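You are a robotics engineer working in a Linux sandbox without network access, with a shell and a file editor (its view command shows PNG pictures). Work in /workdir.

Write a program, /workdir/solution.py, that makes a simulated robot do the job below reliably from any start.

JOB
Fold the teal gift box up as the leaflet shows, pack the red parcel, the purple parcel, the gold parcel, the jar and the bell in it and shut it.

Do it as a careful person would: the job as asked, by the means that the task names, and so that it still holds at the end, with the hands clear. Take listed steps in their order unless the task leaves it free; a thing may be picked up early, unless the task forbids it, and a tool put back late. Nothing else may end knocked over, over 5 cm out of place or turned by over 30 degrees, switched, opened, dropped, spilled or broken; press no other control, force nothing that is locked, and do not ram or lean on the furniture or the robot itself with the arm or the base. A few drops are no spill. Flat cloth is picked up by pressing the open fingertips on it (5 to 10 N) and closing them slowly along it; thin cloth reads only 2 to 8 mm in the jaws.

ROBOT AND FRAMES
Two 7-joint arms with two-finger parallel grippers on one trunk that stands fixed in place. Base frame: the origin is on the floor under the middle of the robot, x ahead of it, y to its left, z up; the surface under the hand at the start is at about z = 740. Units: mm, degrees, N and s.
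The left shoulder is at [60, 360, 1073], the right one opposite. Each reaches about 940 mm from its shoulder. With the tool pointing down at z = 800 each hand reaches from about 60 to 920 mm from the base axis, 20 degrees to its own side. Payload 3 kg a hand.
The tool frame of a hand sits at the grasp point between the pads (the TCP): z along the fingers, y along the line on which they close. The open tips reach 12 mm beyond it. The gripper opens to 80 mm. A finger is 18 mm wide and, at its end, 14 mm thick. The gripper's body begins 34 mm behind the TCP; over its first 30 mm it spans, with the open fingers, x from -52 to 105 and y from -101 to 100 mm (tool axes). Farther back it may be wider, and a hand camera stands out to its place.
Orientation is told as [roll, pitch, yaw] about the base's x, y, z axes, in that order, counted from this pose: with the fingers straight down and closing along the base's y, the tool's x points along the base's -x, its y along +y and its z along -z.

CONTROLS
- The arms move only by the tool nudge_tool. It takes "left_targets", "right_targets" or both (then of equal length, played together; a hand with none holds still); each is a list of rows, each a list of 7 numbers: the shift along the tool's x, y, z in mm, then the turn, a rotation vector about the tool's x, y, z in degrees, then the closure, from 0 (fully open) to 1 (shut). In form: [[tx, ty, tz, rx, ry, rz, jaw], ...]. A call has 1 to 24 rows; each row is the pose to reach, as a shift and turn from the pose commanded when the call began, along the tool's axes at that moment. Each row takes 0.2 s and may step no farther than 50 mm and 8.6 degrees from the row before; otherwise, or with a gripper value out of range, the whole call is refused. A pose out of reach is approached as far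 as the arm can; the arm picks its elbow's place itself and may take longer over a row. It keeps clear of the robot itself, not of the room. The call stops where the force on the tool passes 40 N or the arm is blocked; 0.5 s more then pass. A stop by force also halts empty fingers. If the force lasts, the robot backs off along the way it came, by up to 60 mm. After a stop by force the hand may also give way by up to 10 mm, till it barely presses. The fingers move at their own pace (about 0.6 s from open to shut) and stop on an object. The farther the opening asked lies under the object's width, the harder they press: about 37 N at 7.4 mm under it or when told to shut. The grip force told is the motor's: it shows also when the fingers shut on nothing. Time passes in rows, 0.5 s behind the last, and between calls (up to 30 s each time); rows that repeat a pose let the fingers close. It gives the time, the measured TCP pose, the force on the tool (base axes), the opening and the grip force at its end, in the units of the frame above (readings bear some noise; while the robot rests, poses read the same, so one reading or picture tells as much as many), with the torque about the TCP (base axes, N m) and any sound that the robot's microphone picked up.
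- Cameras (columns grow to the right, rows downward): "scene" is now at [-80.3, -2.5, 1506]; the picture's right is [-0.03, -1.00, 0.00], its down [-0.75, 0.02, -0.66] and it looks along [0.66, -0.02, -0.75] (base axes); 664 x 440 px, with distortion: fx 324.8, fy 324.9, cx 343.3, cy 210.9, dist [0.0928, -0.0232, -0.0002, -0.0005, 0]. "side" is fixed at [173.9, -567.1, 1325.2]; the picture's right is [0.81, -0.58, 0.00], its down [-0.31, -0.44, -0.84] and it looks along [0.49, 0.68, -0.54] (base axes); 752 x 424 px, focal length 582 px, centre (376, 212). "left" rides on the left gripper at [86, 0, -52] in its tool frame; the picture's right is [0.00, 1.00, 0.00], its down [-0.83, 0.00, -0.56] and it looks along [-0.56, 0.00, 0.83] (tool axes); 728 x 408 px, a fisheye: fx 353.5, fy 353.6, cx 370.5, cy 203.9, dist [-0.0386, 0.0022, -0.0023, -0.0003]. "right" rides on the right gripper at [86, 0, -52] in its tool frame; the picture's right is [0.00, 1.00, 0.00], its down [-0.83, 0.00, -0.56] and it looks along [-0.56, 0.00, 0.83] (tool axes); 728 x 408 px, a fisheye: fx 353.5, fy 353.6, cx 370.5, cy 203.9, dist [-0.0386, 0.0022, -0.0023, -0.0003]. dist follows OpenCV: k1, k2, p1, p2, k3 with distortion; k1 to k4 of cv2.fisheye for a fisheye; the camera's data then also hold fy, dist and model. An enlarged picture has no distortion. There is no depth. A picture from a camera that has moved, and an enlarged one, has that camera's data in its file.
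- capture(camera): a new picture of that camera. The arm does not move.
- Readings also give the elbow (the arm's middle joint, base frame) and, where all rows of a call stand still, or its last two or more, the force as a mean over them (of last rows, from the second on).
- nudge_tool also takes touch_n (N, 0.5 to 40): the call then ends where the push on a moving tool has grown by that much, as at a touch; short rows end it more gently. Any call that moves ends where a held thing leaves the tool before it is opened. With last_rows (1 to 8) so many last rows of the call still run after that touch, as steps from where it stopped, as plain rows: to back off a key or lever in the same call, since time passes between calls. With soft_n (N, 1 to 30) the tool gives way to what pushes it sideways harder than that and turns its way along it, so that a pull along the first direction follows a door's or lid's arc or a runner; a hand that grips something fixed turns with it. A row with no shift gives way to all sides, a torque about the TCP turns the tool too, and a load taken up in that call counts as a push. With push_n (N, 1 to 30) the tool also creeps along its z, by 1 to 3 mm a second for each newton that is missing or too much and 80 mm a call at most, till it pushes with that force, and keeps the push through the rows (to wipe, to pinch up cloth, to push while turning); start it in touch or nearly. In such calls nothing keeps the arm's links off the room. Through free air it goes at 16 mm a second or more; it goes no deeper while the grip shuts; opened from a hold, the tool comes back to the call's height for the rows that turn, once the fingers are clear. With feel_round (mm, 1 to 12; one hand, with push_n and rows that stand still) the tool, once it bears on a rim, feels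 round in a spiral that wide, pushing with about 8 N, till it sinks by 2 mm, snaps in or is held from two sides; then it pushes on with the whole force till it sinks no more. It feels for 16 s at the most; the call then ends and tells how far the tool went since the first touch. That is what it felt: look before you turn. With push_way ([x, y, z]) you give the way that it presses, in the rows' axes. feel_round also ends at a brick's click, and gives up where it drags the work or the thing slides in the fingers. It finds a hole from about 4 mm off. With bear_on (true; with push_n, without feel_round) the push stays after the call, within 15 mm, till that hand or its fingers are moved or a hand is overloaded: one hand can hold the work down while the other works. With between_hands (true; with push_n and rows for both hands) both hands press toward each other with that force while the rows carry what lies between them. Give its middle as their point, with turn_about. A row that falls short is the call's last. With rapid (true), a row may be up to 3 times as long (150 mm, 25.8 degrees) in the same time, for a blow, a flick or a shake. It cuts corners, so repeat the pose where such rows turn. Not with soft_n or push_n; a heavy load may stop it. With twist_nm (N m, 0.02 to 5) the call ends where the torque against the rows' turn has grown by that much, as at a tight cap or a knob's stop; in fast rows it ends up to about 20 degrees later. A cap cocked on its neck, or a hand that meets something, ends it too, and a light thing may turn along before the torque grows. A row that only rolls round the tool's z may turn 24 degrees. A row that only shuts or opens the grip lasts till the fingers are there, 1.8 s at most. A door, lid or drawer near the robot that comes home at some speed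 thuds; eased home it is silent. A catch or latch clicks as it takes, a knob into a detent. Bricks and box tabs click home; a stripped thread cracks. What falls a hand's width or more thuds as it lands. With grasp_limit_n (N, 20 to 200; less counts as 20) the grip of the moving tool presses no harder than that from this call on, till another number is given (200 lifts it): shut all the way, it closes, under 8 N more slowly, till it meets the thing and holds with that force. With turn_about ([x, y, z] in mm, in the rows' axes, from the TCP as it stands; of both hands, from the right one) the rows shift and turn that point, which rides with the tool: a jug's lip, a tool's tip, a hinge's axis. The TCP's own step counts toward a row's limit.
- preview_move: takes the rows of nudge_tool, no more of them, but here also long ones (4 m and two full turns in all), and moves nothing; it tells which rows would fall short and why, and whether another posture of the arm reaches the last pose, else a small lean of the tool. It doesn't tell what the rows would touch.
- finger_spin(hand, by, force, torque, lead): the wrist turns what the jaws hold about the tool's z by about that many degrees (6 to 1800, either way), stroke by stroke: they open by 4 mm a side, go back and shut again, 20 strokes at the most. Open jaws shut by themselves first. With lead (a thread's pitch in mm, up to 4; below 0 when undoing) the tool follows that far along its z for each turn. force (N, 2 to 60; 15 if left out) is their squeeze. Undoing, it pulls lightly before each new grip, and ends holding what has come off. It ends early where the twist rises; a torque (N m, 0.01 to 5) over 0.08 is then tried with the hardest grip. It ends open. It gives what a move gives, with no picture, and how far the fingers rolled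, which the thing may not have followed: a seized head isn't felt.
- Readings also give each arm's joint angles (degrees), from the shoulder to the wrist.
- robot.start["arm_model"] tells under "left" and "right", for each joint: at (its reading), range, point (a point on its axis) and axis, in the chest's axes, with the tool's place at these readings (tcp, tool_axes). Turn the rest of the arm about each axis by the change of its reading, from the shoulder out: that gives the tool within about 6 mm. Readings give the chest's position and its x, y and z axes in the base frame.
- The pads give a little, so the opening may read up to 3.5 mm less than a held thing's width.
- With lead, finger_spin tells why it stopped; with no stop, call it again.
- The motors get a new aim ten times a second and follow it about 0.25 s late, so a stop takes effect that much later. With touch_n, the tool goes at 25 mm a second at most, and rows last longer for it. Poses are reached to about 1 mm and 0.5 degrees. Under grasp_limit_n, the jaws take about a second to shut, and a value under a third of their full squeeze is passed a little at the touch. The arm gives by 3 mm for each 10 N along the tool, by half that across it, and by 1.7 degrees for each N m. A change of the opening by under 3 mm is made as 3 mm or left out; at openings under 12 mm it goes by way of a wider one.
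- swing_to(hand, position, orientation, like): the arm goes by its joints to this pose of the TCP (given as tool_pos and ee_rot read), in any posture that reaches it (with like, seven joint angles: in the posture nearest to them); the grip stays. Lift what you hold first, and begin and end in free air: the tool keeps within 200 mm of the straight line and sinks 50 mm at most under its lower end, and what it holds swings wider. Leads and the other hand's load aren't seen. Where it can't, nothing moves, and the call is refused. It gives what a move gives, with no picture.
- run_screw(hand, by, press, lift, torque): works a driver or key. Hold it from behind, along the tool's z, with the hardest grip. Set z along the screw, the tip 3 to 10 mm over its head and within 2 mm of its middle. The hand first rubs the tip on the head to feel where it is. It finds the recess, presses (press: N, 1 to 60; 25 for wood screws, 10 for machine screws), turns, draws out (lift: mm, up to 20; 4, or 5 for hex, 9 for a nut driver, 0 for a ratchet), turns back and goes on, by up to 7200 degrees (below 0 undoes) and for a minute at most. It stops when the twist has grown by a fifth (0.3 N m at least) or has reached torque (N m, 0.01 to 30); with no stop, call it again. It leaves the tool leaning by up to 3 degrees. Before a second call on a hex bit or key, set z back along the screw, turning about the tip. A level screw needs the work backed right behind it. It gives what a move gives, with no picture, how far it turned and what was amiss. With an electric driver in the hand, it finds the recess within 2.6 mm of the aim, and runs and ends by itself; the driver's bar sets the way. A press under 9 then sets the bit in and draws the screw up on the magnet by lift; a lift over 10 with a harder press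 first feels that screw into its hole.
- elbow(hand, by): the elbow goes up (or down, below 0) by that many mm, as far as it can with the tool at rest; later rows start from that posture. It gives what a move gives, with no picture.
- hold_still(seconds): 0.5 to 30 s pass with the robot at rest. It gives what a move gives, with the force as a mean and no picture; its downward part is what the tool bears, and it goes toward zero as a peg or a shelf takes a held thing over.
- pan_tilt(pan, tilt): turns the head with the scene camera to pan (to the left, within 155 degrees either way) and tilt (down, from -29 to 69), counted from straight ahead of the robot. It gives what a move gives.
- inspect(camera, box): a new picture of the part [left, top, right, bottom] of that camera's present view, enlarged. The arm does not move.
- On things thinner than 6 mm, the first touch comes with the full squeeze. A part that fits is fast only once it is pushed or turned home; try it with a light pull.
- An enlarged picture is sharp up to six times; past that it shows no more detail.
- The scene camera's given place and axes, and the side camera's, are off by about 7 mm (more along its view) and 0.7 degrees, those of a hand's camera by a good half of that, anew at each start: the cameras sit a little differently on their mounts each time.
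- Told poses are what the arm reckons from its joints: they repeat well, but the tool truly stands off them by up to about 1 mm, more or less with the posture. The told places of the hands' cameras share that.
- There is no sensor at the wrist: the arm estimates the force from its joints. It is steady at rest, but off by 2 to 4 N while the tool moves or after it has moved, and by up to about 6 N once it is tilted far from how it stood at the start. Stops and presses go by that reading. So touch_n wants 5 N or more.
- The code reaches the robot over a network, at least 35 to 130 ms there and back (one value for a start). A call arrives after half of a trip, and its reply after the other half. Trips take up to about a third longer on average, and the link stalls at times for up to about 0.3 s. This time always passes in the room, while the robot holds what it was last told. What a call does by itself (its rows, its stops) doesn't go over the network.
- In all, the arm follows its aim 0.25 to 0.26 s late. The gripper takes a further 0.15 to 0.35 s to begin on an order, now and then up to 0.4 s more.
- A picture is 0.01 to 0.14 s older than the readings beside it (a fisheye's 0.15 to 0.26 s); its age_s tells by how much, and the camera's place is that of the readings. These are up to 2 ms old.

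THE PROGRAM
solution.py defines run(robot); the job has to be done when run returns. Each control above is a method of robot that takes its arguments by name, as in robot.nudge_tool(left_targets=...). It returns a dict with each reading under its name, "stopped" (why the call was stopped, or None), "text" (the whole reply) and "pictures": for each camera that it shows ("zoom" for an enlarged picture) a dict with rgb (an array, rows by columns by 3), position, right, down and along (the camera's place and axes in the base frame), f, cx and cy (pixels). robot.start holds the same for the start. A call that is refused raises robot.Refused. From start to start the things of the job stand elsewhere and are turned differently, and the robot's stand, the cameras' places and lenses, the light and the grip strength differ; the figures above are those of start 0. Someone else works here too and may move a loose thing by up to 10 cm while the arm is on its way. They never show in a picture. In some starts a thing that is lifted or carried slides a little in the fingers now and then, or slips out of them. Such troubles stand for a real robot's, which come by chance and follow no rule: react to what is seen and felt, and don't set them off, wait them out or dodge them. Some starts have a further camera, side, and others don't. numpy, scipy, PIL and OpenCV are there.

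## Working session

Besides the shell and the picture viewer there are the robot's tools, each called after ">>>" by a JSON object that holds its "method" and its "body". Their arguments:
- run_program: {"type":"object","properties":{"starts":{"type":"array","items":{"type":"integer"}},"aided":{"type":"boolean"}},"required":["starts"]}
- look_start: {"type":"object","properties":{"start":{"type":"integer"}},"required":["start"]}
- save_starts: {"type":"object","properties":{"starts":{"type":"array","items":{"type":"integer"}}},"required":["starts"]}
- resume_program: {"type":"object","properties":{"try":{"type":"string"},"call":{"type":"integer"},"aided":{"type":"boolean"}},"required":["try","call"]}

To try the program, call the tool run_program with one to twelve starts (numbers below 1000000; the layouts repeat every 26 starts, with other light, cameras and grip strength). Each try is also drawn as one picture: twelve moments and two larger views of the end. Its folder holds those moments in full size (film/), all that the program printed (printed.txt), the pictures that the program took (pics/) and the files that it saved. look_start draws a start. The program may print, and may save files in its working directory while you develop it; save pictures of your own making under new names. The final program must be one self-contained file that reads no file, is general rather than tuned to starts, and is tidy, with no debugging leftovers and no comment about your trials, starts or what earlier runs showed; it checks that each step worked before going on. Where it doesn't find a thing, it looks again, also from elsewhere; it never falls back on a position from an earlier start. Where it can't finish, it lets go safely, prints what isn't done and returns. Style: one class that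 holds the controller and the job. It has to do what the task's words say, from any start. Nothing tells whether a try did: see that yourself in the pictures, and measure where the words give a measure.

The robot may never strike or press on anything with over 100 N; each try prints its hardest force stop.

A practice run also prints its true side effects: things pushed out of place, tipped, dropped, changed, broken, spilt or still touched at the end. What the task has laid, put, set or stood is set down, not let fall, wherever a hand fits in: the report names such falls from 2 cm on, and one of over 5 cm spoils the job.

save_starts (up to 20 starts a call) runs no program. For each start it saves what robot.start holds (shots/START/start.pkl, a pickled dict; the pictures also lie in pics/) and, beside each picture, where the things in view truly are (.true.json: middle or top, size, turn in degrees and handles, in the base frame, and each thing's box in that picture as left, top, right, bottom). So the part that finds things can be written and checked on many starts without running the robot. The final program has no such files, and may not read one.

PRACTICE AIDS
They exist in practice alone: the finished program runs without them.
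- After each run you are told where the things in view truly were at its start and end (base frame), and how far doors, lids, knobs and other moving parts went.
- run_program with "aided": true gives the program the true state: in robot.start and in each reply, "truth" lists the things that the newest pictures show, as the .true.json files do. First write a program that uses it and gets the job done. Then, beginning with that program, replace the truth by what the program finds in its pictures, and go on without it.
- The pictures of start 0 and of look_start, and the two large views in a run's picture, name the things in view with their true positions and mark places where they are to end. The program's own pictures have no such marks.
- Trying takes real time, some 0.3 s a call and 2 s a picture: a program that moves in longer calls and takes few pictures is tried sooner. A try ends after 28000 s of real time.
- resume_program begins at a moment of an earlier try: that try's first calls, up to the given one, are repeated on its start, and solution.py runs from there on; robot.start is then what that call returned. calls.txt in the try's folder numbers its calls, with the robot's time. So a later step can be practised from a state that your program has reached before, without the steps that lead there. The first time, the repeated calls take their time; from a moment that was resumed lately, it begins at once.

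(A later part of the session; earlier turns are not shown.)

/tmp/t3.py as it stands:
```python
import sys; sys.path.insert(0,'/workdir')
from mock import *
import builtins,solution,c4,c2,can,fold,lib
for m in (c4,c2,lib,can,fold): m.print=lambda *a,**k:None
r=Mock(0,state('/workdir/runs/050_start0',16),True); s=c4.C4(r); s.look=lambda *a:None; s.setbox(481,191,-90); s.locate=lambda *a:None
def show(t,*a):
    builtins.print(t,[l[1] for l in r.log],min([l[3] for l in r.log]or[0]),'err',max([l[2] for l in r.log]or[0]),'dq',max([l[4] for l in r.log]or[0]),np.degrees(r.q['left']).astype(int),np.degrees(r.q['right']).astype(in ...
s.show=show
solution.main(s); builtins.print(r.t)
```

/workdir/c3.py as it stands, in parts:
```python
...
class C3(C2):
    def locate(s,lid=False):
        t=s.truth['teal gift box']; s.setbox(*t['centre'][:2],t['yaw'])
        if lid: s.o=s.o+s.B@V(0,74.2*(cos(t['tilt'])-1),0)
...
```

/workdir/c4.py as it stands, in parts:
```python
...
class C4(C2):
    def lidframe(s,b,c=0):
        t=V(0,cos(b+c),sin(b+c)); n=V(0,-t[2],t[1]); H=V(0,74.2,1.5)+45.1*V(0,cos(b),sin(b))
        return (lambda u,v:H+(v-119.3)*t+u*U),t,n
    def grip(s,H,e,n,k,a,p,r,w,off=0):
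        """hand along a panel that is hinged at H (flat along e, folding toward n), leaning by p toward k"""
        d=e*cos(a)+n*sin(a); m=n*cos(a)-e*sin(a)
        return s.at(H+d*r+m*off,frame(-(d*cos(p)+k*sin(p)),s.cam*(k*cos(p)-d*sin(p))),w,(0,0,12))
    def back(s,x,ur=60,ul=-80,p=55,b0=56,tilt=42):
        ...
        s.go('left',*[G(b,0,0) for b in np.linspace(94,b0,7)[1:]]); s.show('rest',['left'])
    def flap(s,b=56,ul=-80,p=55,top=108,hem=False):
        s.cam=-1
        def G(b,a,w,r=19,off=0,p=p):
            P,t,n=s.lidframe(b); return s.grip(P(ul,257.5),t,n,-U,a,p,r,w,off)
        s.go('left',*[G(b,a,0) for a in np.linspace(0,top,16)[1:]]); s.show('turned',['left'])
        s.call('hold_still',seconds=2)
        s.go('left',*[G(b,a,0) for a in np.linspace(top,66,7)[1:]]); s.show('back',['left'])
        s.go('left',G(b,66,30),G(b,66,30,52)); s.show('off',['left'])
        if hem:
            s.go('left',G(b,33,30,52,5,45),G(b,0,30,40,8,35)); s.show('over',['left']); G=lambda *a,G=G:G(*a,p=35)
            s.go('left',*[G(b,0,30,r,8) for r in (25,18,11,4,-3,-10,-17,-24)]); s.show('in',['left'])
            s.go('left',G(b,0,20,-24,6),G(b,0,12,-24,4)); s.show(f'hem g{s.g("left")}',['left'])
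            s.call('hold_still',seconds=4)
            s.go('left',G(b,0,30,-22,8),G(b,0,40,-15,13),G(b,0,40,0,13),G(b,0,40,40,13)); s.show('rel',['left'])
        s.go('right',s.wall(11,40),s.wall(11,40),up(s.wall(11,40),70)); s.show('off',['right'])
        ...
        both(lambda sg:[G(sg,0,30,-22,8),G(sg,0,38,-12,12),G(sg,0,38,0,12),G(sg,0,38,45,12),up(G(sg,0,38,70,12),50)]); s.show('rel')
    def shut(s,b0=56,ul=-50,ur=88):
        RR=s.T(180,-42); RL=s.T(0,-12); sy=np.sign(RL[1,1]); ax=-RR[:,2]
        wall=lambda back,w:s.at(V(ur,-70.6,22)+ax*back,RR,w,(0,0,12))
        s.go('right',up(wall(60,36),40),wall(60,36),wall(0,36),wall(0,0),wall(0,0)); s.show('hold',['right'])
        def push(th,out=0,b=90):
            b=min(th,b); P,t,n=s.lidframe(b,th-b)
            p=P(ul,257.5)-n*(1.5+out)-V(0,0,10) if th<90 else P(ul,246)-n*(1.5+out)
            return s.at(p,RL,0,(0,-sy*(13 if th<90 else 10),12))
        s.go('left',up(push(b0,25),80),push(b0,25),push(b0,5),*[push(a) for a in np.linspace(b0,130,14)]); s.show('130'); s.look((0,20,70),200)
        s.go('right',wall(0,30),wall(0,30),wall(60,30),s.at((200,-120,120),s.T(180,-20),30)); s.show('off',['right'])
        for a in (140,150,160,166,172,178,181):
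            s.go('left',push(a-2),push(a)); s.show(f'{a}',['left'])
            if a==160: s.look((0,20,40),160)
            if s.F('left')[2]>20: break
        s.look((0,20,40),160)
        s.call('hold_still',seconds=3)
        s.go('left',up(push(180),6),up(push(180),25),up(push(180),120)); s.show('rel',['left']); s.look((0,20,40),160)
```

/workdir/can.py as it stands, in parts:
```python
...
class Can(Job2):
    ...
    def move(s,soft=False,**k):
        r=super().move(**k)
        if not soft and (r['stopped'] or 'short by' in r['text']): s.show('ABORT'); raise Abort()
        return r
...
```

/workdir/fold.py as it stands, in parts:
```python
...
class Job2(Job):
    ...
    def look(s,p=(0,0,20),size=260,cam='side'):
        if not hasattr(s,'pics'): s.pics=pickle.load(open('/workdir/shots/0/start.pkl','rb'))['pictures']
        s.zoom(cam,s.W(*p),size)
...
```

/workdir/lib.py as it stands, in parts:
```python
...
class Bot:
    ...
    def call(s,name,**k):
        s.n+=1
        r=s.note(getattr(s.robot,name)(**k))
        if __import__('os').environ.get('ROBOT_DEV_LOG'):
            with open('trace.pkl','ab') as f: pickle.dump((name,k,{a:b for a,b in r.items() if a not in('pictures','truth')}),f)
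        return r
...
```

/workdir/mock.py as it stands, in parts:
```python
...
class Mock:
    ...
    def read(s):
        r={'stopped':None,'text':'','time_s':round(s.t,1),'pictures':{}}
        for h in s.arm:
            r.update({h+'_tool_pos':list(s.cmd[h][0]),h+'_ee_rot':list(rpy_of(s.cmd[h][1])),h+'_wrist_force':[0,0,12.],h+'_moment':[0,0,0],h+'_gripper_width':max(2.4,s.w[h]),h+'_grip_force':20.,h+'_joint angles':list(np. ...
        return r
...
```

```bash
cd /workdir && sed -i 's/ j\\\[\[^\]\]\*\]//' q && ./q 260 | sed 's/ j\[[^]]*\]//g; s/box\[//'; ./m 1 '*zoom' 3 620
```

```text
17:53:32
== 052_start0
#1 pinch: r [ 62. -70.5 23.6] F[-0.5 -0.3 -2.9] w9.2 || RFE=89.6 FW=89.5 IW=94.0 WT=86.6 RS=89.0 RBE=88.1 LS=89.0 LBE=88.5 481, 191, 742] y-90.0 t0
#2 up: r [ 61.6 -87.4 42.2] F[ 1.7 -0.1 -0.1] w9.2 || LLW=0.8 440, 191, 813] y-90.0 t42
#4 flap: l [-89.5 189.8 261.9] F[ 0.8 -0.2 0.3] w2.5 || 440, 191, 812] y-90.0 t42
#5 down: l [-89.4 195.8 172.1] F[1.5 3.2 1.4] w2.5 | r [ 62.3 -71. 23.7] F[ 1.6 -2.4 3.1] w9.2 || LF=-2.2 L=13.1 460, 191, 742] y-90.0 t1
#6 94: l [-90.1 59.3 210. ] F[-0.2 1.6 0. ] w2.5 || L=10.4 RBE=89.2 459, 191, 742] y-90.0 t0
#8 rest: l [-89.4 190.7 175.1] F[-1. 2. 1.4] w2.5 || LF=-0.2 L=2.5 460, 191, 741] y-90.0 t0
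#10 turned: l [-89.6 151.8 161.3] F[1.8 0.7 3.1] w2.5 || LF=106.1 L=5.0 460, 191, 741] y-90.0 t0
#12 back: l [-89.4 162.3 175.2] F[-0.9 -1.3 0.6] w2.5 || LF=64.9 L=4.0 460, 191, 741] y-90.0 t0
#13 off: l [-90. 145. 203.1] F[0.2 1.6 0.9] w29.7 || LF=58.3 L=0.2 460, 190, 741] y-90.0 t0
#14 over: l [-86.6 198. 199.5] F[-1.7 -1.1 0.7] w29.7 || 460, 190, 741] y-90.0 t0
#15 in: l [-86.8 161.8 146.7] F[-1.2 2. 1.6] w29.7 || LF=60.2 460, 190, 741] y-90.0 t0
#16 hem g0.1: l [-87.1 165.1 144. ] F[-1.2 0.5 0.5] w11.5 || 460, 190, 741] y-90.0 t0
#18 rel: l [-86.7 193.4 201.8] F[ 1.5 -0.7 1.3] w39.5 || LF=58.2 460, 190, 741] y-90.0 t0
#19 off: r [ 62.1 -70.7 92.5] F[-0.5 0.8 -3. ] w40.3 || WT=85.8 IW=93.3 460, 190, 741] y-90.0 t0
#23 around: l [-142.6 150.6 114.6] F[-0.1 -0.3 0.4] w69.7 | r [143.1 150.1 115.3] F[-1.5 2.9 -3.3] w70.3 || RLW=-0.9 LLW=-0.3 L=-1.6 BW=30.8 449, 163, 744] y-89.0 t2
#24 pinched: l [-142.3 150.6 114.7] F[-0.9 -0.3 -0.3] w0.0 | r [143.3 150.1 115. ] F[-0.8 3.1 -3.4] w0.0 || BW=31.8 449, 163, 741] y-89.0 t0
#26 turned: l [-108. 130.1 128.5] F[ 0.1 0.8 -1. ] w0.0 || 449, 163, 741] y-89.0 t0
#28 back: l [-131.4 133. 127.1] F[-0.8 1.1 -1. ] w0.0 || 449, 163, 741] y-89.0 t0
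#30 turned: r [109.2 129.9 128.7] F[ 1. -1.5 -2. ] w0.0 || 449, 163, 741] y-89.0 t0
#32 back: r [132. 132.5 127.4] F[ 0.3 2.4 -1.6] w0.0 || 449, 163, 741] y-89.0 t0
#33 over: l [-166.7 144.7 119.6] F[-0.7 -0.5 1.5] w26.9 | r [167.6 143.8 119.9] F[-0.3 2.9 -1. ] w26.9 || 449, 163, 741] y-89.0 t0
#34 in: l [-102.1 144.4 119. ] F[-1.5 -0.9 -0.1] w26.9 | r [103.5 144.1 119.2] F[ 0.7 2.6 -2.9] w26.9 || 431, 171, 743] y-82.0 t1
#35 hem g0.0 0.1: l [-102.5 145.6 117.5] F[-1.6 -0.3 -1.5] w16.0 | r [103.5 145.2 119.1] F[-0.2 3. -2.3] w16.0 || 431, 171, 742] y-82.0 t0
#37 rel: l [-196.5 140.6 171.6] F[-1. -0.8 0. ] w38.1 | r [197.1 139.9 172. ] F[ 0.1 1.9 -3.2] w38.1 || LF=57.4 431, 172, 741] y-82.0 t0
#40 hold: r [ 95.8 -70.7 30.7] F[-1.3 2.4 -1.3] w9.2 || IW=94.8 432, 169, 742] y-82.0 t0
#41 130: l [-52.9 3.4 156.9] F[ 0.9 -0. 0.5] w0.0 | r [ 95.7 -70.4 30.7] F[-0.8 2.4 -1.4] w9.2 || 432, 169, 742] y-82.0 t0
#43 off: r [ 199.6 -120.6 120.4] F[-1.7 1.1 -2.6] w30.2 || WT=85.0 IW=94.1 432, 169, 741] y-82.0 t0
#44 140: l [-52.8 -12.2 141.3] F[0.3 0.2 0.6] w0.0 || 432, 169, 741] y-82.0 t0
#45 150: l [-52.9 -25.1 123.7] F[0.5 0.6 1.8] w0.0 || 432, 169, 741] y-82.0 t0
#46 160: l [-52.5 -35. 103.5] F[0.7 0. 1.6] w0.0 || 432, 169, 741] y-82.0 t0
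#48 166: l [-52.1 -38.3 90.9] F[0.1 2. 1.8] w0.0 || 432, 169, 741] y-82.0 t0
#49 172: l [-52.4 -42.2 77.9] F[ 0.1 -0.2 -1.1] w0.0 || 432, 169, 741] y-82.0 t0
#50 178: l [-52.9 -42.9 63.8] F[-0.5 0.1 0.6] w0.0 || 432, 169, 741] y-82.0 t0
#51 181: l [-52.7 -42.9 57.4] F[ 0.9 -0.6 0.4] w0.0 || 432, 169, 741] y-82.0 t0
#54 rel: l [-53. -42.8 179.8] F[ 0.3 2. -1.1] w0.0 || 432, 169, 741] y-82.0 t0
/workdir/runs/052_start0 8
```

View /workdir/view/m.png

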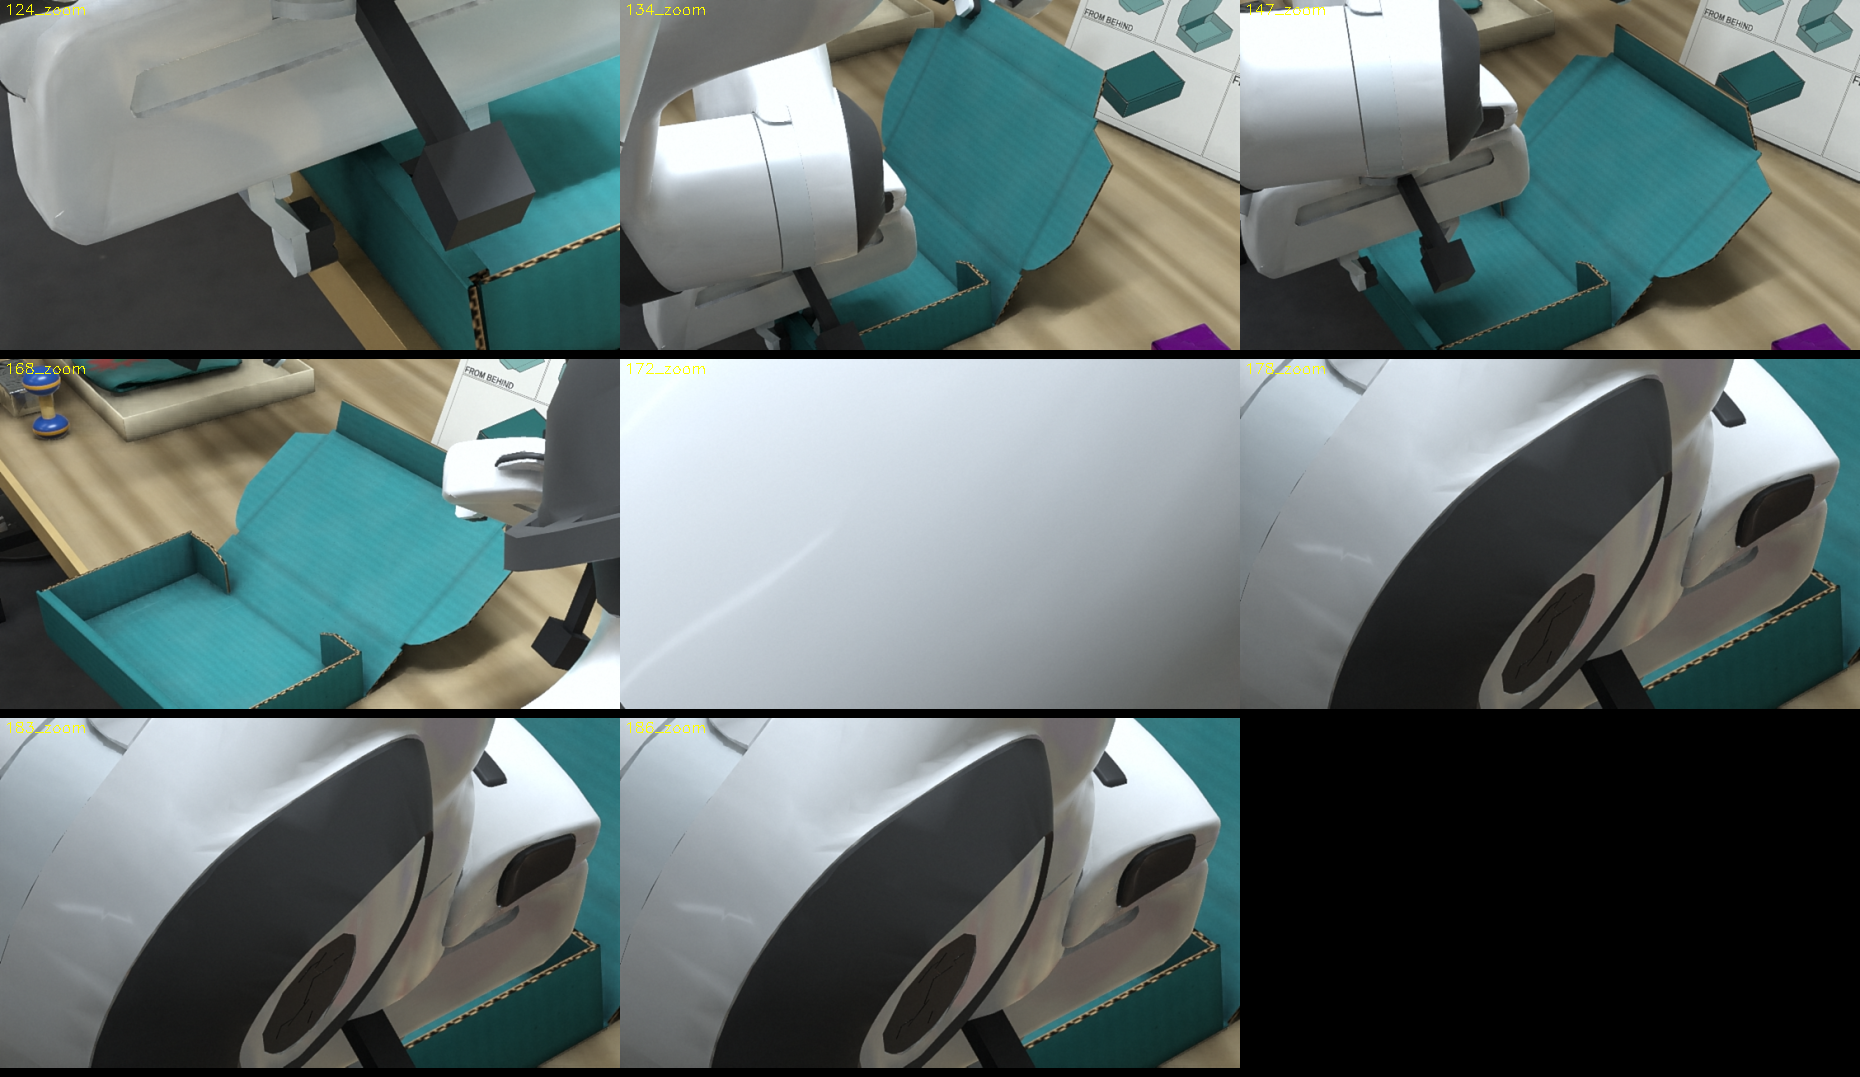

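```bash
cd /workdir
python - <<'E'
s=open('/workdir/c4.py').read()
a=s.index("    def flap("); b=s.index("    def shut(")
s=s[:a]+'''    def Gf(s,b,a,w,r=19,off=0,p=55,ul=-80):
        s.cam=-1; P,t,n=s.lidframe(b); return s.grip(P(ul,257.5),t,n,-U,a,p,r,w,off)
    def Gw(s,sg,b,a,w,r=16,off=0,p=30,v=205):
        s.cam=-1; P,t,n=s.lidframe(b); return s.grip(P(sg*116.4,v),sg*U,n,t,a,p,r,w,off)
    def flap(s,b=56,b1=72,top=108):
        G=s.Gf
        s.go('left',*[G(b,a,0) for a in np.linspace(0,top,16)[1:]]); s.show('turned',['left'])
        s.call('hold_still',seconds=3)
        s.go('left',*[G(b,a,0) for a in np.linspace(top,62,7)[1:]],G((b+b1)/2,62,0),G(b1,62,0)); s.show('back',['left'])
        s.go('right',s.wall(11,40),s.wall(11,40),up(s.wall(11,40),70)); s.show('off',['right'])
    def wing(s,sg,b=72,top=108):
        h=HAND[sg]; G=lambda *a:s.Gw(sg,b,*a)
        s.go(h,up(G(0,70,90),40),G(0,70,55),G(0,70),*[G(0,0)]*3); s.show('pinched',[h])
        s.go(h,*[G(a,0) for a in np.linspace(0,top,15)[1:]]); s.show('turned',[h])
        s.call('hold_still',seconds=2)
        s.go(h,*[G(a,0) for a in np.linspace(top,62,7)[1:]],G(62,30),G(62,30,52),G(30,28,52,5),G(0,28,40,8.5)); s.show('over',[h])
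        s.go(h,*[G(0,28,r,8.5) for r in (25,18,11,4)]); s.show('90',[h])
        s.go(h,*[G(0,28,r,9.5) for r in (-3,-10,-17,-24)]); s.show('in',[h])
        s.go(h,G(0,22,-24,8.5),G(0,16,-24,6.5)); s.show(f'hem g{s.g(h)}',[h])
        s.go(h,G(0,0,-24,4),G(0,0,-24,3)); s.show(f'hem g{s.g(h)}',[h])
    def hemflap(s,b=72):
        h='left'; G=s.Gf
        s.go(h,G(b,62,30),G(b,62,30,52),G(b,33,30,52,5,45),G(b,0,30,40,9,35)); s.show('over',[h]); G=lambda *a:s.Gf(*a,p=35)
        s.go(h,*[G(b,0,30,r,9) for r in (25,18,11,4)]); s.show('90',[h])
        s.go(h,*[G(b,0,30,r,10) for r in (-3,-10,-17,-24)]); s.show('in',[h])
        s.go(h,G(b,0,20,-24,8),G(b,0,0,-24,4),G(b,0,0,-24,3)); s.show(f'hem g{s.g(h)}',[h])
        s.call('hold_still',seconds=4)
        s.go(h,G(b,0,30,-22,10),G(b,0,42,-15,15),G(b,0,42,0,15),G(b,0,42,45,15)); s.show('rel',[h])
    def unwing(s,sg,b):
        G=lambda *a:s.Gw(sg,b,*a)
        return [G(0,30,-22,12),G(0,40,-12,17),G(0,40,0,17),G(0,40,45,17),up(G(0,40,70,17),50)]
'''+s[b:]
a=s.index("        def push(th,out=0,b=90):"); b=s.index("        s.go('right',wall(0,30)")
s=s[:a]+'''        def push(th,out=0,b=90):
            b=min(th,b); P,t,n=s.lidframe(b,th-b)
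            p=P(ul,259)-n*1.5+V(0,out,-11) if th<90 else P(ul,246)-n*(1.5+out)
            return s.at(p,RL,80,(0,sy*40,12))
        s.go('left',up(push(b0,18),90),push(b0,18),push(b0,5),*[push(a) for a in np.linspace(b0,86,8)]); s.show('86')
        s.go('left',*[push(a) for a in np.linspace(93,130,6)]); s.show('130'); s.look((0,20,70),200)
'''+s[b:]
s=s.replace("def shut(s,b0=56","def shut(s,b0=33").replace("s.at((200,-120,120),s.T(180,-20),30)","s.at((130,-170,140),s.T(180,-20),30),s.at((330,-200,260),s.T(150,0),30)")
open('/workdir/c4.py','w').write(s)
E
cat > solution.py <<'E'
import sys,os; sys.path.insert(0,'/workdir'); os.environ['ROBOT_DEV_LOG']='1'
from c4 import *
def run(robot):
    try: main(C4(robot))
    except Abort: pass
def main(s):
    s.locate()
    s.back(460); s.flap(); s.look((0,100,80),300)
    s.go('right',s.at((220,0,180),s.T(150,-20),70))
    s.wing(1); s.look((0,100,80),300)
    s.hemflap()
    s.go('left',s.at((-230,150,260),s.T(60,0),70))
    s.wing(-1); s.call('hold_still',seconds=3); s.look((0,100,80),300)
    s.go('left',*s.unwing(-1,72)); s.show('rel')
    s.go('right',*s.unwing(1,72)); s.show('rel'); s.look((0,100,80),300); s.locate()
    s.move(left=[s.at((-150,200,260),s.T(0,-15),80)],right=[s.at((220,-70,150),s.T(180,-40),36)])
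    s.shut()
E
python /tmp/t3.py | cut -c1-140 | awk 'NR>5' | head -32
```

```text
rest [135] (35, 'lj7') err 0 dq 9 [-22  39  17  95  41  84  83] [ 27  40  24 119 -31  19 -14]
turned [119] (40, 'lj4') err 0 dq 11 [-39  25  31 133 104  60 -57] [ 27  40  24 119 -31  19 -14]
back [126] (34, 'lj4') err 0 dq 13 [-37  10  32 139  90  54 -15] [ 27  40  24 119 -31  19 -14]
off [119] (52, 'rj4') err 0 dq 4 [-37  10  32 139  90  54 -15] [ 21  31  32 122 -25  26 -18]
pinched [152, 210] (28, 'rj4') err 0 dq 16 [-37  10  32 139  90  54 -15] [-29  65  64 114  17  21 -84]
turned [55, 2] (0, 'rj5') err 166 dq 27 [-37  10  32 139  90  54 -15] [ 71  67 -32  52 164 -33 -98]
over [18, 230] (0, 'rj5') err 117 dq 9 [-37  10  32 139  90  54 -15] [  39   33  -15  112   89   65 -118]
90 [198] (63, 'rj4') err 0 dq 1 [-37  10  32 139  90  54 -15] [  41   35  -14  108   91   62 -116]
in [170] (62, 'rj2') err 0 dq 1 [-37  10  32 139  90  54 -15] [  42   36  -13  105   92   61 -115]
hem g20.0 [170] (62, 'rj2') err 0 dq 0 [-37  10  32 139  90  54 -15] [  42   37  -13  105   92   61 -114]
hem g20.0 [170] (61, 'rj2') err 0 dq 0 [-37  10  32 139  90  54 -15] [  42   37  -13  104   92   61 -114]
over [170] (30, 'lj4') err 0 dq 12 [-30  18  30 115  27  68  80] [  42   37  -13  104   92   61 -114]
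90 [163] (39, 'lj7') err 0 dq 2 [-30  20  30 118  27  63  78] [  42   37  -13  104   92   61 -114]
in [151] (41, 'lj7') err 0 dq 1 [-30  21  30 120  28  60  77] [  42   37  -13  104   92   61 -114]
hem g20.0 [151] (41, 'lj7') err 0 dq 1 [-29  23  30 119  27  60  77] [  42   37  -13  104   92   61 -114]
rel [152] (38, 'lj7') err 0 dq 3 [-31  17  31 115  28  69  80] [  42   37  -13  104   92   61 -114]
pinched [191, 223] (45, 'lj7') err 0 dq 9 [ -55   38   43  118   33   64 -114] [  42   37  -13  104   92   61 -114]
turned [101, 80] (0, 'lj5') err 0 dq 38 [  81   40  -61  129  164   -3 -114] [  42   37  -13  104   92   61 -114]
over [85, 243] (2, 'lj5') err 0 dq 10 [  26   42  -49  114   72  102 -137] [  42   37  -13  104   92   61 -114]
90 [211] (58, 'lj2') err 0 dq 2 [  30   40  -48  116   74   99 -136] [  42   37  -13  104   92   61 -114]
in [183] (56, 'lj4') err 0 dq 1 [  33   38  -48  118   76   97 -134] [  42   37  -13  104   92   61 -114]
hem g20.0 [183] (56, 'lj4') err 0 dq 0 [  33   39  -47  117   76   97 -134] [  42   37  -13  104   92   61 -114]
hem g20.0 [183] (57, 'lj4') err 0 dq 1 [  32   39  -47  116   76   97 -134] [  42   37  -13  104   92   61 -114]
rel [185] (55, 'lj4') err 0 dq 2 [  26   36  -53  114   67  105 -135] [  42   37  -13  104   92   61 -114]
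rel [283] (56, 'rj4') err 0 dq 4 [  26   36  -53  114   67  105 -135] [  39   24  -18  117   85   66 -115]
hold [225, 145] (26, 'rj4') err 0 dq 7 [  59   32  -70  109   49   70 -121] [  59   32   -6  124  116   29 -145]
86 [68] (32, 'lj4') err 0 dq 11 [ 104   21  -91  142   48   47 -113] [  59   32   -6  124  116   29 -145]
130 [72] (16, 'lj4') err 0 dq 7 [ 129   28 -107  158   60   44 -119] [  59   32   -6  124  116   29 -145]
off [48] (6, 'rj4') err 0 dq 35 [ 129   28 -107  158   60   44 -119] [ 52 -42  -4 167  -3  54  -9]
140 [213] (13, 'lj4') err 0 dq 2 [ 130   27 -106  160   63   42 -121] [ 52 -42  -4 167  -3  54  -9]
150 [212] (12, 'lj4') err 0 dq 3 [ 129   24 -102  162   66   37 -122] [ 52 -42  -4 167  -3  54  -9]
160 [213] (11, 'lj4') err 0 dq 5 [ 124   19  -96  163   69   31 -125] [ 52 -42  -4 167  -3  54  -9]
```

```bash
cd /workdir && cat > solution.py <<'E'
import sys,os; sys.path.insert(0,'/workdir'); os.environ['ROBOT_DEV_LOG']='1'
from c4 import *
def run(robot):
    try: main(C4(robot))
    except Abort: pass
def main(s):
    s.locate()
    s.back(460); s.flap(b1=56); s.look((0,100,80),300)
    s.go('right',s.at((220,0,180),s.T(150,-20),70))
    s.wing(1,56); s.look((0,100,80),300)
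    s.move(left=[s.Gf(b,62,0) for b in (62,68)],right=[s.Gw(1,b,0,0,-24,3) for b in (62,68)])
    s.hemflap(68)
    s.move(left=[s.at((-230,150,260),s.T(60,0),70)],right=[s.Gw(1,56,0,0,-24,3)])
    s.wing(-1,56); s.call('hold_still',seconds=3); s.look((0,100,80),300)
    s.go('left',*s.unwing(-1,56)); s.show('rel')
    s.go('right',s.Gw(1,48,0,0,-24,3),*s.unwing(1,48)); s.show('rel'); s.look((0,100,80),300); s.locate()
    s.move(left=[s.at((-150,200,260),s.T(0,-15),80)],right=[s.at((220,-70,150),s.T(180,-40),36)])
    s.shut()
E
python /tmp/t3.py | cut -c1-50 | awk 'NR>9' | head -28 | paste - - 
```

```text
pinched [179, 210] (28, 'rj4') err 0 dq 14 [-32  2	turned [85, 54] (30, 'rj6') err 0 dq 11 [-32  21  
over [61] (31, 'rj6') err 0 dq 17 [-32  21  29 126	90 [198] (36, 'rj2') err 0 dq 2 [-32  21  29 126  
in [170] (35, 'rj2') err 0 dq 1 [-32  21  29 126  	hem g20.0 [170] (35, 'rj2') err 0 dq 0 [-32  21  2
hem g20.0 [170] (34, 'rj2') err 0 dq 1 [-32  21  2	over [170, 170] (33, 'lj4') err 0 dq 12 [-27  23  
90 [163] (35, 'lj7') err 0 dq 2 [-27  24  27 112  	in [151] (37, 'lj7') err 0 dq 1 [-27  25  27 115  
hem g20.0 [151] (38, 'lj7') err 0 dq 1 [-26  26  2	rel [152] (34, 'lj7') err 0 dq 3 [-27  22  27 109 
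pinched [191, 223] (34, 'rj2') err 0 dq 9 [-49  49	turned [101, 80] (26, 'lj6') err 0 dq 19 [ 76  35 
over [85] (27, 'lj6') err 0 dq 18 [-51  49  41 103	90 [211] (50, 'lj2') err 0 dq 2 [-50  48  42 106  
in [183] (50, 'lj2') err 0 dq 1 [-48  48  43 108  	hem g20.0 [183] (50, 'lj2') err 0 dq 0 [-48  48  4
hem g20.0 [183] (50, 'lj2') err 0 dq 1 [-48  49  4	rel [185] (51, 'lj2') err 0 dq 3 [-56  43  42 104 
rel [279] (31, 'rj2') err 0 dq 8 [-56  43  42 104 	hold [364, 313] (12, 'rj6') err 0 dq 9 [-43  18  4
86 [149] (29, 'lj4') err 0 dq 10 [-47  -2  60 144 	130 [99] (14, 'lj4') err 0 dq 7 [ -36  -17   56  1
off [93] (7, 'rj4') err 0 dq 27 [ -36  -17   56  1	140 [224] (12, 'lj4') err 0 dq 2 [ -34  -15   57  
150 [218] (10, 'lj4') err 0 dq 4 [ -34  -12   58  	160 [215] (9, 'lj4') err 0 dq 5 [ -34   -6   60  1
```

>>> {"method": "resume_program", "body": {"try": "050_start0", "call": 91, "aided": true}}

```text
start 0: the program ran to its end; ended at 353 s after 58 calls; force stops 0; side effects: wish box on the floor; picture: runs/053_start0/film.png
truly, at the start (base frame, mm): teal gift box middle [568.0, 123.0, 741.0], turned 4.0 degrees; red parcel middle [501.0, -100.0, 757.0], turned 152.0 degrees; teal gift box inside top [568.0, 125.0, 743.0], turned 4.0 degrees; purple parcel middle [614.0, -102.0, 757.0], turned -93.0 degrees; gold parcel middle [708.0, -207.0, 757.0], turned -125.0 degrees; jar middle [551.0, -200.0, 756.0], turned 7.0 degrees; bell middle [725.0, -69.0, 757.0], turned 180.0 degrees; teal gift box right back ear middle [705.0, 229.0, 741.0], turned to 0.0 degrees (shut 90.0, open 0.0); red saddle middle [598.0, -345.0, 760.0], turned -5.0 degrees; teal gift box back wall middle [561.0, 220.0, 741.0], turned to -0.0 degrees (shut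 90.0, open 0.0); teal gift box right lid wing middle [688.0, 323.0, 741.0], turned to 0.0 degrees (shut 90.0, open 0.0); teal gift box lid middle [555.0, 311.0, 741.0], turned to 0.0 degrees (shut 90.0, open 0.0); teal gift box right side middle [712.0, 133.0, 741.0], turned to 0.0 degrees (shut 90.0, open 0.0); wooden elephant middle [714.0, -452.0, 791.0], turned -86.0 degrees; red wheel with axle middle [598.0, -470.0, 768.0], turned -69.0 degrees; yellow seat middle [503.0, -345.0, 751.0], turned 3.0 degrees
truly, at the end (base frame, mm): teal gift box middle [310.0, 243.0, 511.0], turned -88.0 degrees; red parcel middle [500.0, -101.0, 757.0], turned 153.0 degrees; teal gift box inside top [310.0, 242.0, 513.0], turned -88.0 degrees; purple parcel middle [618.0, -100.0, 757.0], turned -97.0 degrees; gold parcel middle [708.0, -207.0, 757.0], turned -125.0 degrees; jar middle [551.0, -200.0, 756.0], turned 7.0 degrees; bell middle [725.0, -69.0, 757.0], turned 180.0 degrees; teal gift box lid flap middle [341.0, 180.0, 728.0], turned to 48.6 degrees (shut 90.0, open 0.0); teal gift box left lid wing middle [362.0, 330.0, 694.0], turned to 18.2 degrees (shut 90.0, open 0.0); teal gift box lid middle [371.0, 203.0, 655.0], turned to 28.4 degrees (shut 90.0, open 0.0); teal gift box right lid wing middle [358.0, 94.0, 623.0], turned to 103.4 degrees (shut 90.0, open 0.0); teal gift box left back ear middle [355.0, 321.0, 593.0], turned to 89.3 degrees (shut 90.0, open 0.0); teal gift box back wall middle [379.0, 228.0, 570.0], turned to 41.3 degrees (shut 90.0, open 0.0); teal gift box left side middle [294.0, 354.0, 563.0], turned to 88.8 degrees (shut 90.0, open 0.0); teal gift box right back ear middle [361.0, 136.0, 539.0], turned to 89.0 degrees (shut 90.0, open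 0.0); yellow seat middle [503.0, -345.0, 751.0], turned 3.0 degrees
truly, parts that move: teal gift box right back ear turns from 90 (shut) to 0 (open) degrees: 0 at the start, 0 to 89.2 on the way, 89 at the end; teal gift box back wall turns from 90 (shut) to 0 (open) degrees: -0 at the start, -1.4 to 90.9 on the way, 41.3 at the end; teal gift box right lid wing turns from 90 (shut) to 0 (open) degrees: 0 at the start, -0.1 to 172 on the way, 103.4 at the end; teal gift box lid turns from 90 (shut) to 0 (open) degrees: 0 at the start, 0 to 51.8 on the way, 28.4 at the end; teal gift box right side turns from 90 (shut) to 0 (open) degrees: 0 at the start, 0 to 89 on the way, 88.9 at the end; teal gift box front wall turns from 90 (shut) to 0 (open) degrees: 89.4 at the start, 89.3 to 89.7 on the way, 89.4 at the end; teal gift box inner wall turns from 90 (shut) to 0 (open) degrees: 93 at the start, 93 to 94.7 on the way, 93.9 at the end; teal gift box wall top turns from 90 (shut) to 0 (open) degrees: 86.1 at the start, 85.1 to 86.6 on the way, 85.1 at the end
```

```bash
cd /workdir && ./q 260 | sed 's/ j\[[^]]*\]//g; s/box\[//' | tail -n +9; ./m 1 '*zoom' 3 620 '1:'
```

```text
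#9 turned: l [-89.6 152.3 161. ] F[1.6 1.1 1.2] w2.5 || LF=106.3 L=5.1 460, 191, 741] y-90.0 t0
#11 back: l [-89.5 164.5 176.5] F[-0.3 1.8 0. ] w2.5 || LF=61.3 L=4.1 460, 191, 741] y-90.0 t0
#12 off: r [ 61.7 -71.2 92.4] F[-0.2 0.6 -2.6] w40.3 || WT=85.7 IW=93.3 L=3.2 459, 190, 742] y-90.0 t0
#15 pinched: r [143.2 150. 115.1] F[ 0. 2.1 -2.2] w2.5 || LF=62.3 L=2.5 BW=52.5 457, 191, 742] y-90.0 t1
#17 turned: r [108.4 129.8 129.1] F[ 1.5 -0.1 -1.6] w2.5 || RLW=107.4 457, 192, 742] y-90.0 t0
#19 over: r [167.2 143.4 120.8] F[-1.5 3. -1.7] w29.7 || RLW=59.0 457, 191, 742] y-90.0 t1
#20 90: r [132.1 143.5 120.2] F[ 2.2 1.6 -1. ] w26.9 || RLW=90.9 L=3.3 459, 192, 742] y-90.0 t0
#21 in: r [104.4 142.4 120.6] F[ 4.4 1.8 -3.3] w26.9 || RLW=137.9 458, 194, 742] y-90.0 t0
#22 hem g3.0: r [104.6 144.9 119. ] F[ 2.7 1.2 -2.9] w16.8 || RLW=152.2 L=2.1 456, 193, 742] y-90.0 t1
#23 hem g31.9: r [104.4 147.9 116.8] F[ 2.9 2.7 -2.5] w5.3 || RLW=172.0 BW=51.5 455, 194, 743] y-91.0 t1
#26 over: l [-86.7 153.3 221.4] F[-0.9 1. 1.7] w29.7 || LF=59.6 L=5.1 BW=62.1 456, 198, 743] y-93.0 t1
#27 90: l [-86.8 140.6 189.9] F[-0.3 1.6 8.3] w29.7 || LF=92.1 L=6.9 BW=59.2 454, 199, 744] y-94.0 t1
#28 in: l [-90.1 130.9 167.2] F[-4.6 4. 10.9] w29.7 || LF=94.2 L=46.8 BW=33.4 430, 182, 776] y-91.0 t17
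#29 hem g29.3: l [-88.7 135.7 162.2] F[-5.1 0.7 7.7] w0.0 || LF=92.6 RBE=88.5 L=49.2 BW=31.7 428, 177, 779] y-89.0 t18
#31 rel: l [-86.5 149.3 228. ] F[-0.6 0.7 1.3] w41.4 || LF=59.6 L=38.9 428, 174, 760] y-87.0 t7
#33 pinched: l [-142.1 150.7 115.5] F[-0.3 -1.3 0. ] w2.5 || L=27.2 438, 179, 756] y-88.0 t6
#35 turned: l [-111.1 130.5 130.2] F[-7. 3.9 5. ] w3.4 || LLW=108.3 L=31.5 441, 176, 757] y-87.0 t7
#37 over: l [-166. 143. 119.5] F[-0.1 0.2 0.7] w27.4 || LLW=59.5 L=26.8 439, 180, 757] y-88.0 t6
#38 90: l [-132.5 144. 119.9] F[-5.7 -1.3 0.6] w27.4 || LLW=94.9 BW=32.6 442, 180, 756] y-89.0 t6
#39 in: l [-119.7 146.4 120.7] F[-31.8 0. -1.6] w27.7 || LLW=97.1 L=25.4 447, 169, 754] y-89.0 t5
#40 hem g0.8: l [-119.4 148.9 118.9] F[-31.2 -0.1 -1.4] w16.0 || LLW=98.2 L=23.0 BW=33.4 448, 168, 750] y-88.0 t4
#41 hem g28.1: l [-120. 151.6 116.4] F[-33.1 1.9 -2. ] w0.0 || LLW=96.0 L=20.8 448, 167, 748] y-88.0 t3
#44 rel: l [-196.4 135.8 174.6] F[-0.9 -0.4 0.1] w40.0 | r [103.5 148.1 117.2] F[ 0.4 2.6 -2.6] w5.3 || LLW=60.2 L=21.6 BW=35.4 444, 185, 751] y-89.0 t4
#45 rel: l [-196.2 136. 174.3] F[-0.6 0.2 0.3] w40.0 | r [197.1 152. 164.7] F[-1. -0.3 -3.5] w40.3 || RLW=103.6 BW=32.5 449, 184, 741] y-87.0 t0
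#48 hold: r [ 95.8 -71.5 30.9] F[-1.3 2.4 -3. ] w9.2 || IW=94.6 BW=33.2 448, 181, 742] y-87.0 t0
#49 86: l [-52.8 47.4 186.8] F[-1.6 2. 0. ] w80.1 | r [ 95.4 -71.2 30.9] F[-1.1 2. -2.5] w9.2 || L=31.5 448, 181, 742] y-87.0 t0
#50 130: l [-52.9 -46.4 157.1] F[-0.4 0.3 1.1] w80.1 | r [ 95.4 -71.2 30.6] F[-2.4 0.9 -2.4] w9.2 || RLW=115.2 L=46.9 448, 181, 742] y-87.0 t0
#52 off: r [ 328.3 -201.4 260.5] F[-1.1 0.8 -1.6] w30.2 || L=42.5 BW=83.4 437, 181, 742] y-83.0 t0
#53 140: l [-53. -62.4 141.8] F[1. 0.7 0.6] w80.1 || LBE=89.4 BW=88.3 433, 182, 743] y-81.0 t3
#54 150: l [-52.6 -71.1 131.4] F[ 2.1 3.9 22.2] w80.1 || L=45.9 LLW=56.0 LBE=95.9 BW=90.8 432, 182, 743] y-81.0 t3
#57 rel: l [-52.9 -93.8 179.8] F[-0.5 0.2 -0.2] w80.1 || LF=48.6 L=26.4 LLW=18.2 RLW=103.4 BW=39.2 LBE=89.4 292, 206, 660] y-82.0 t33
/workdir/runs/053_start0 7
```

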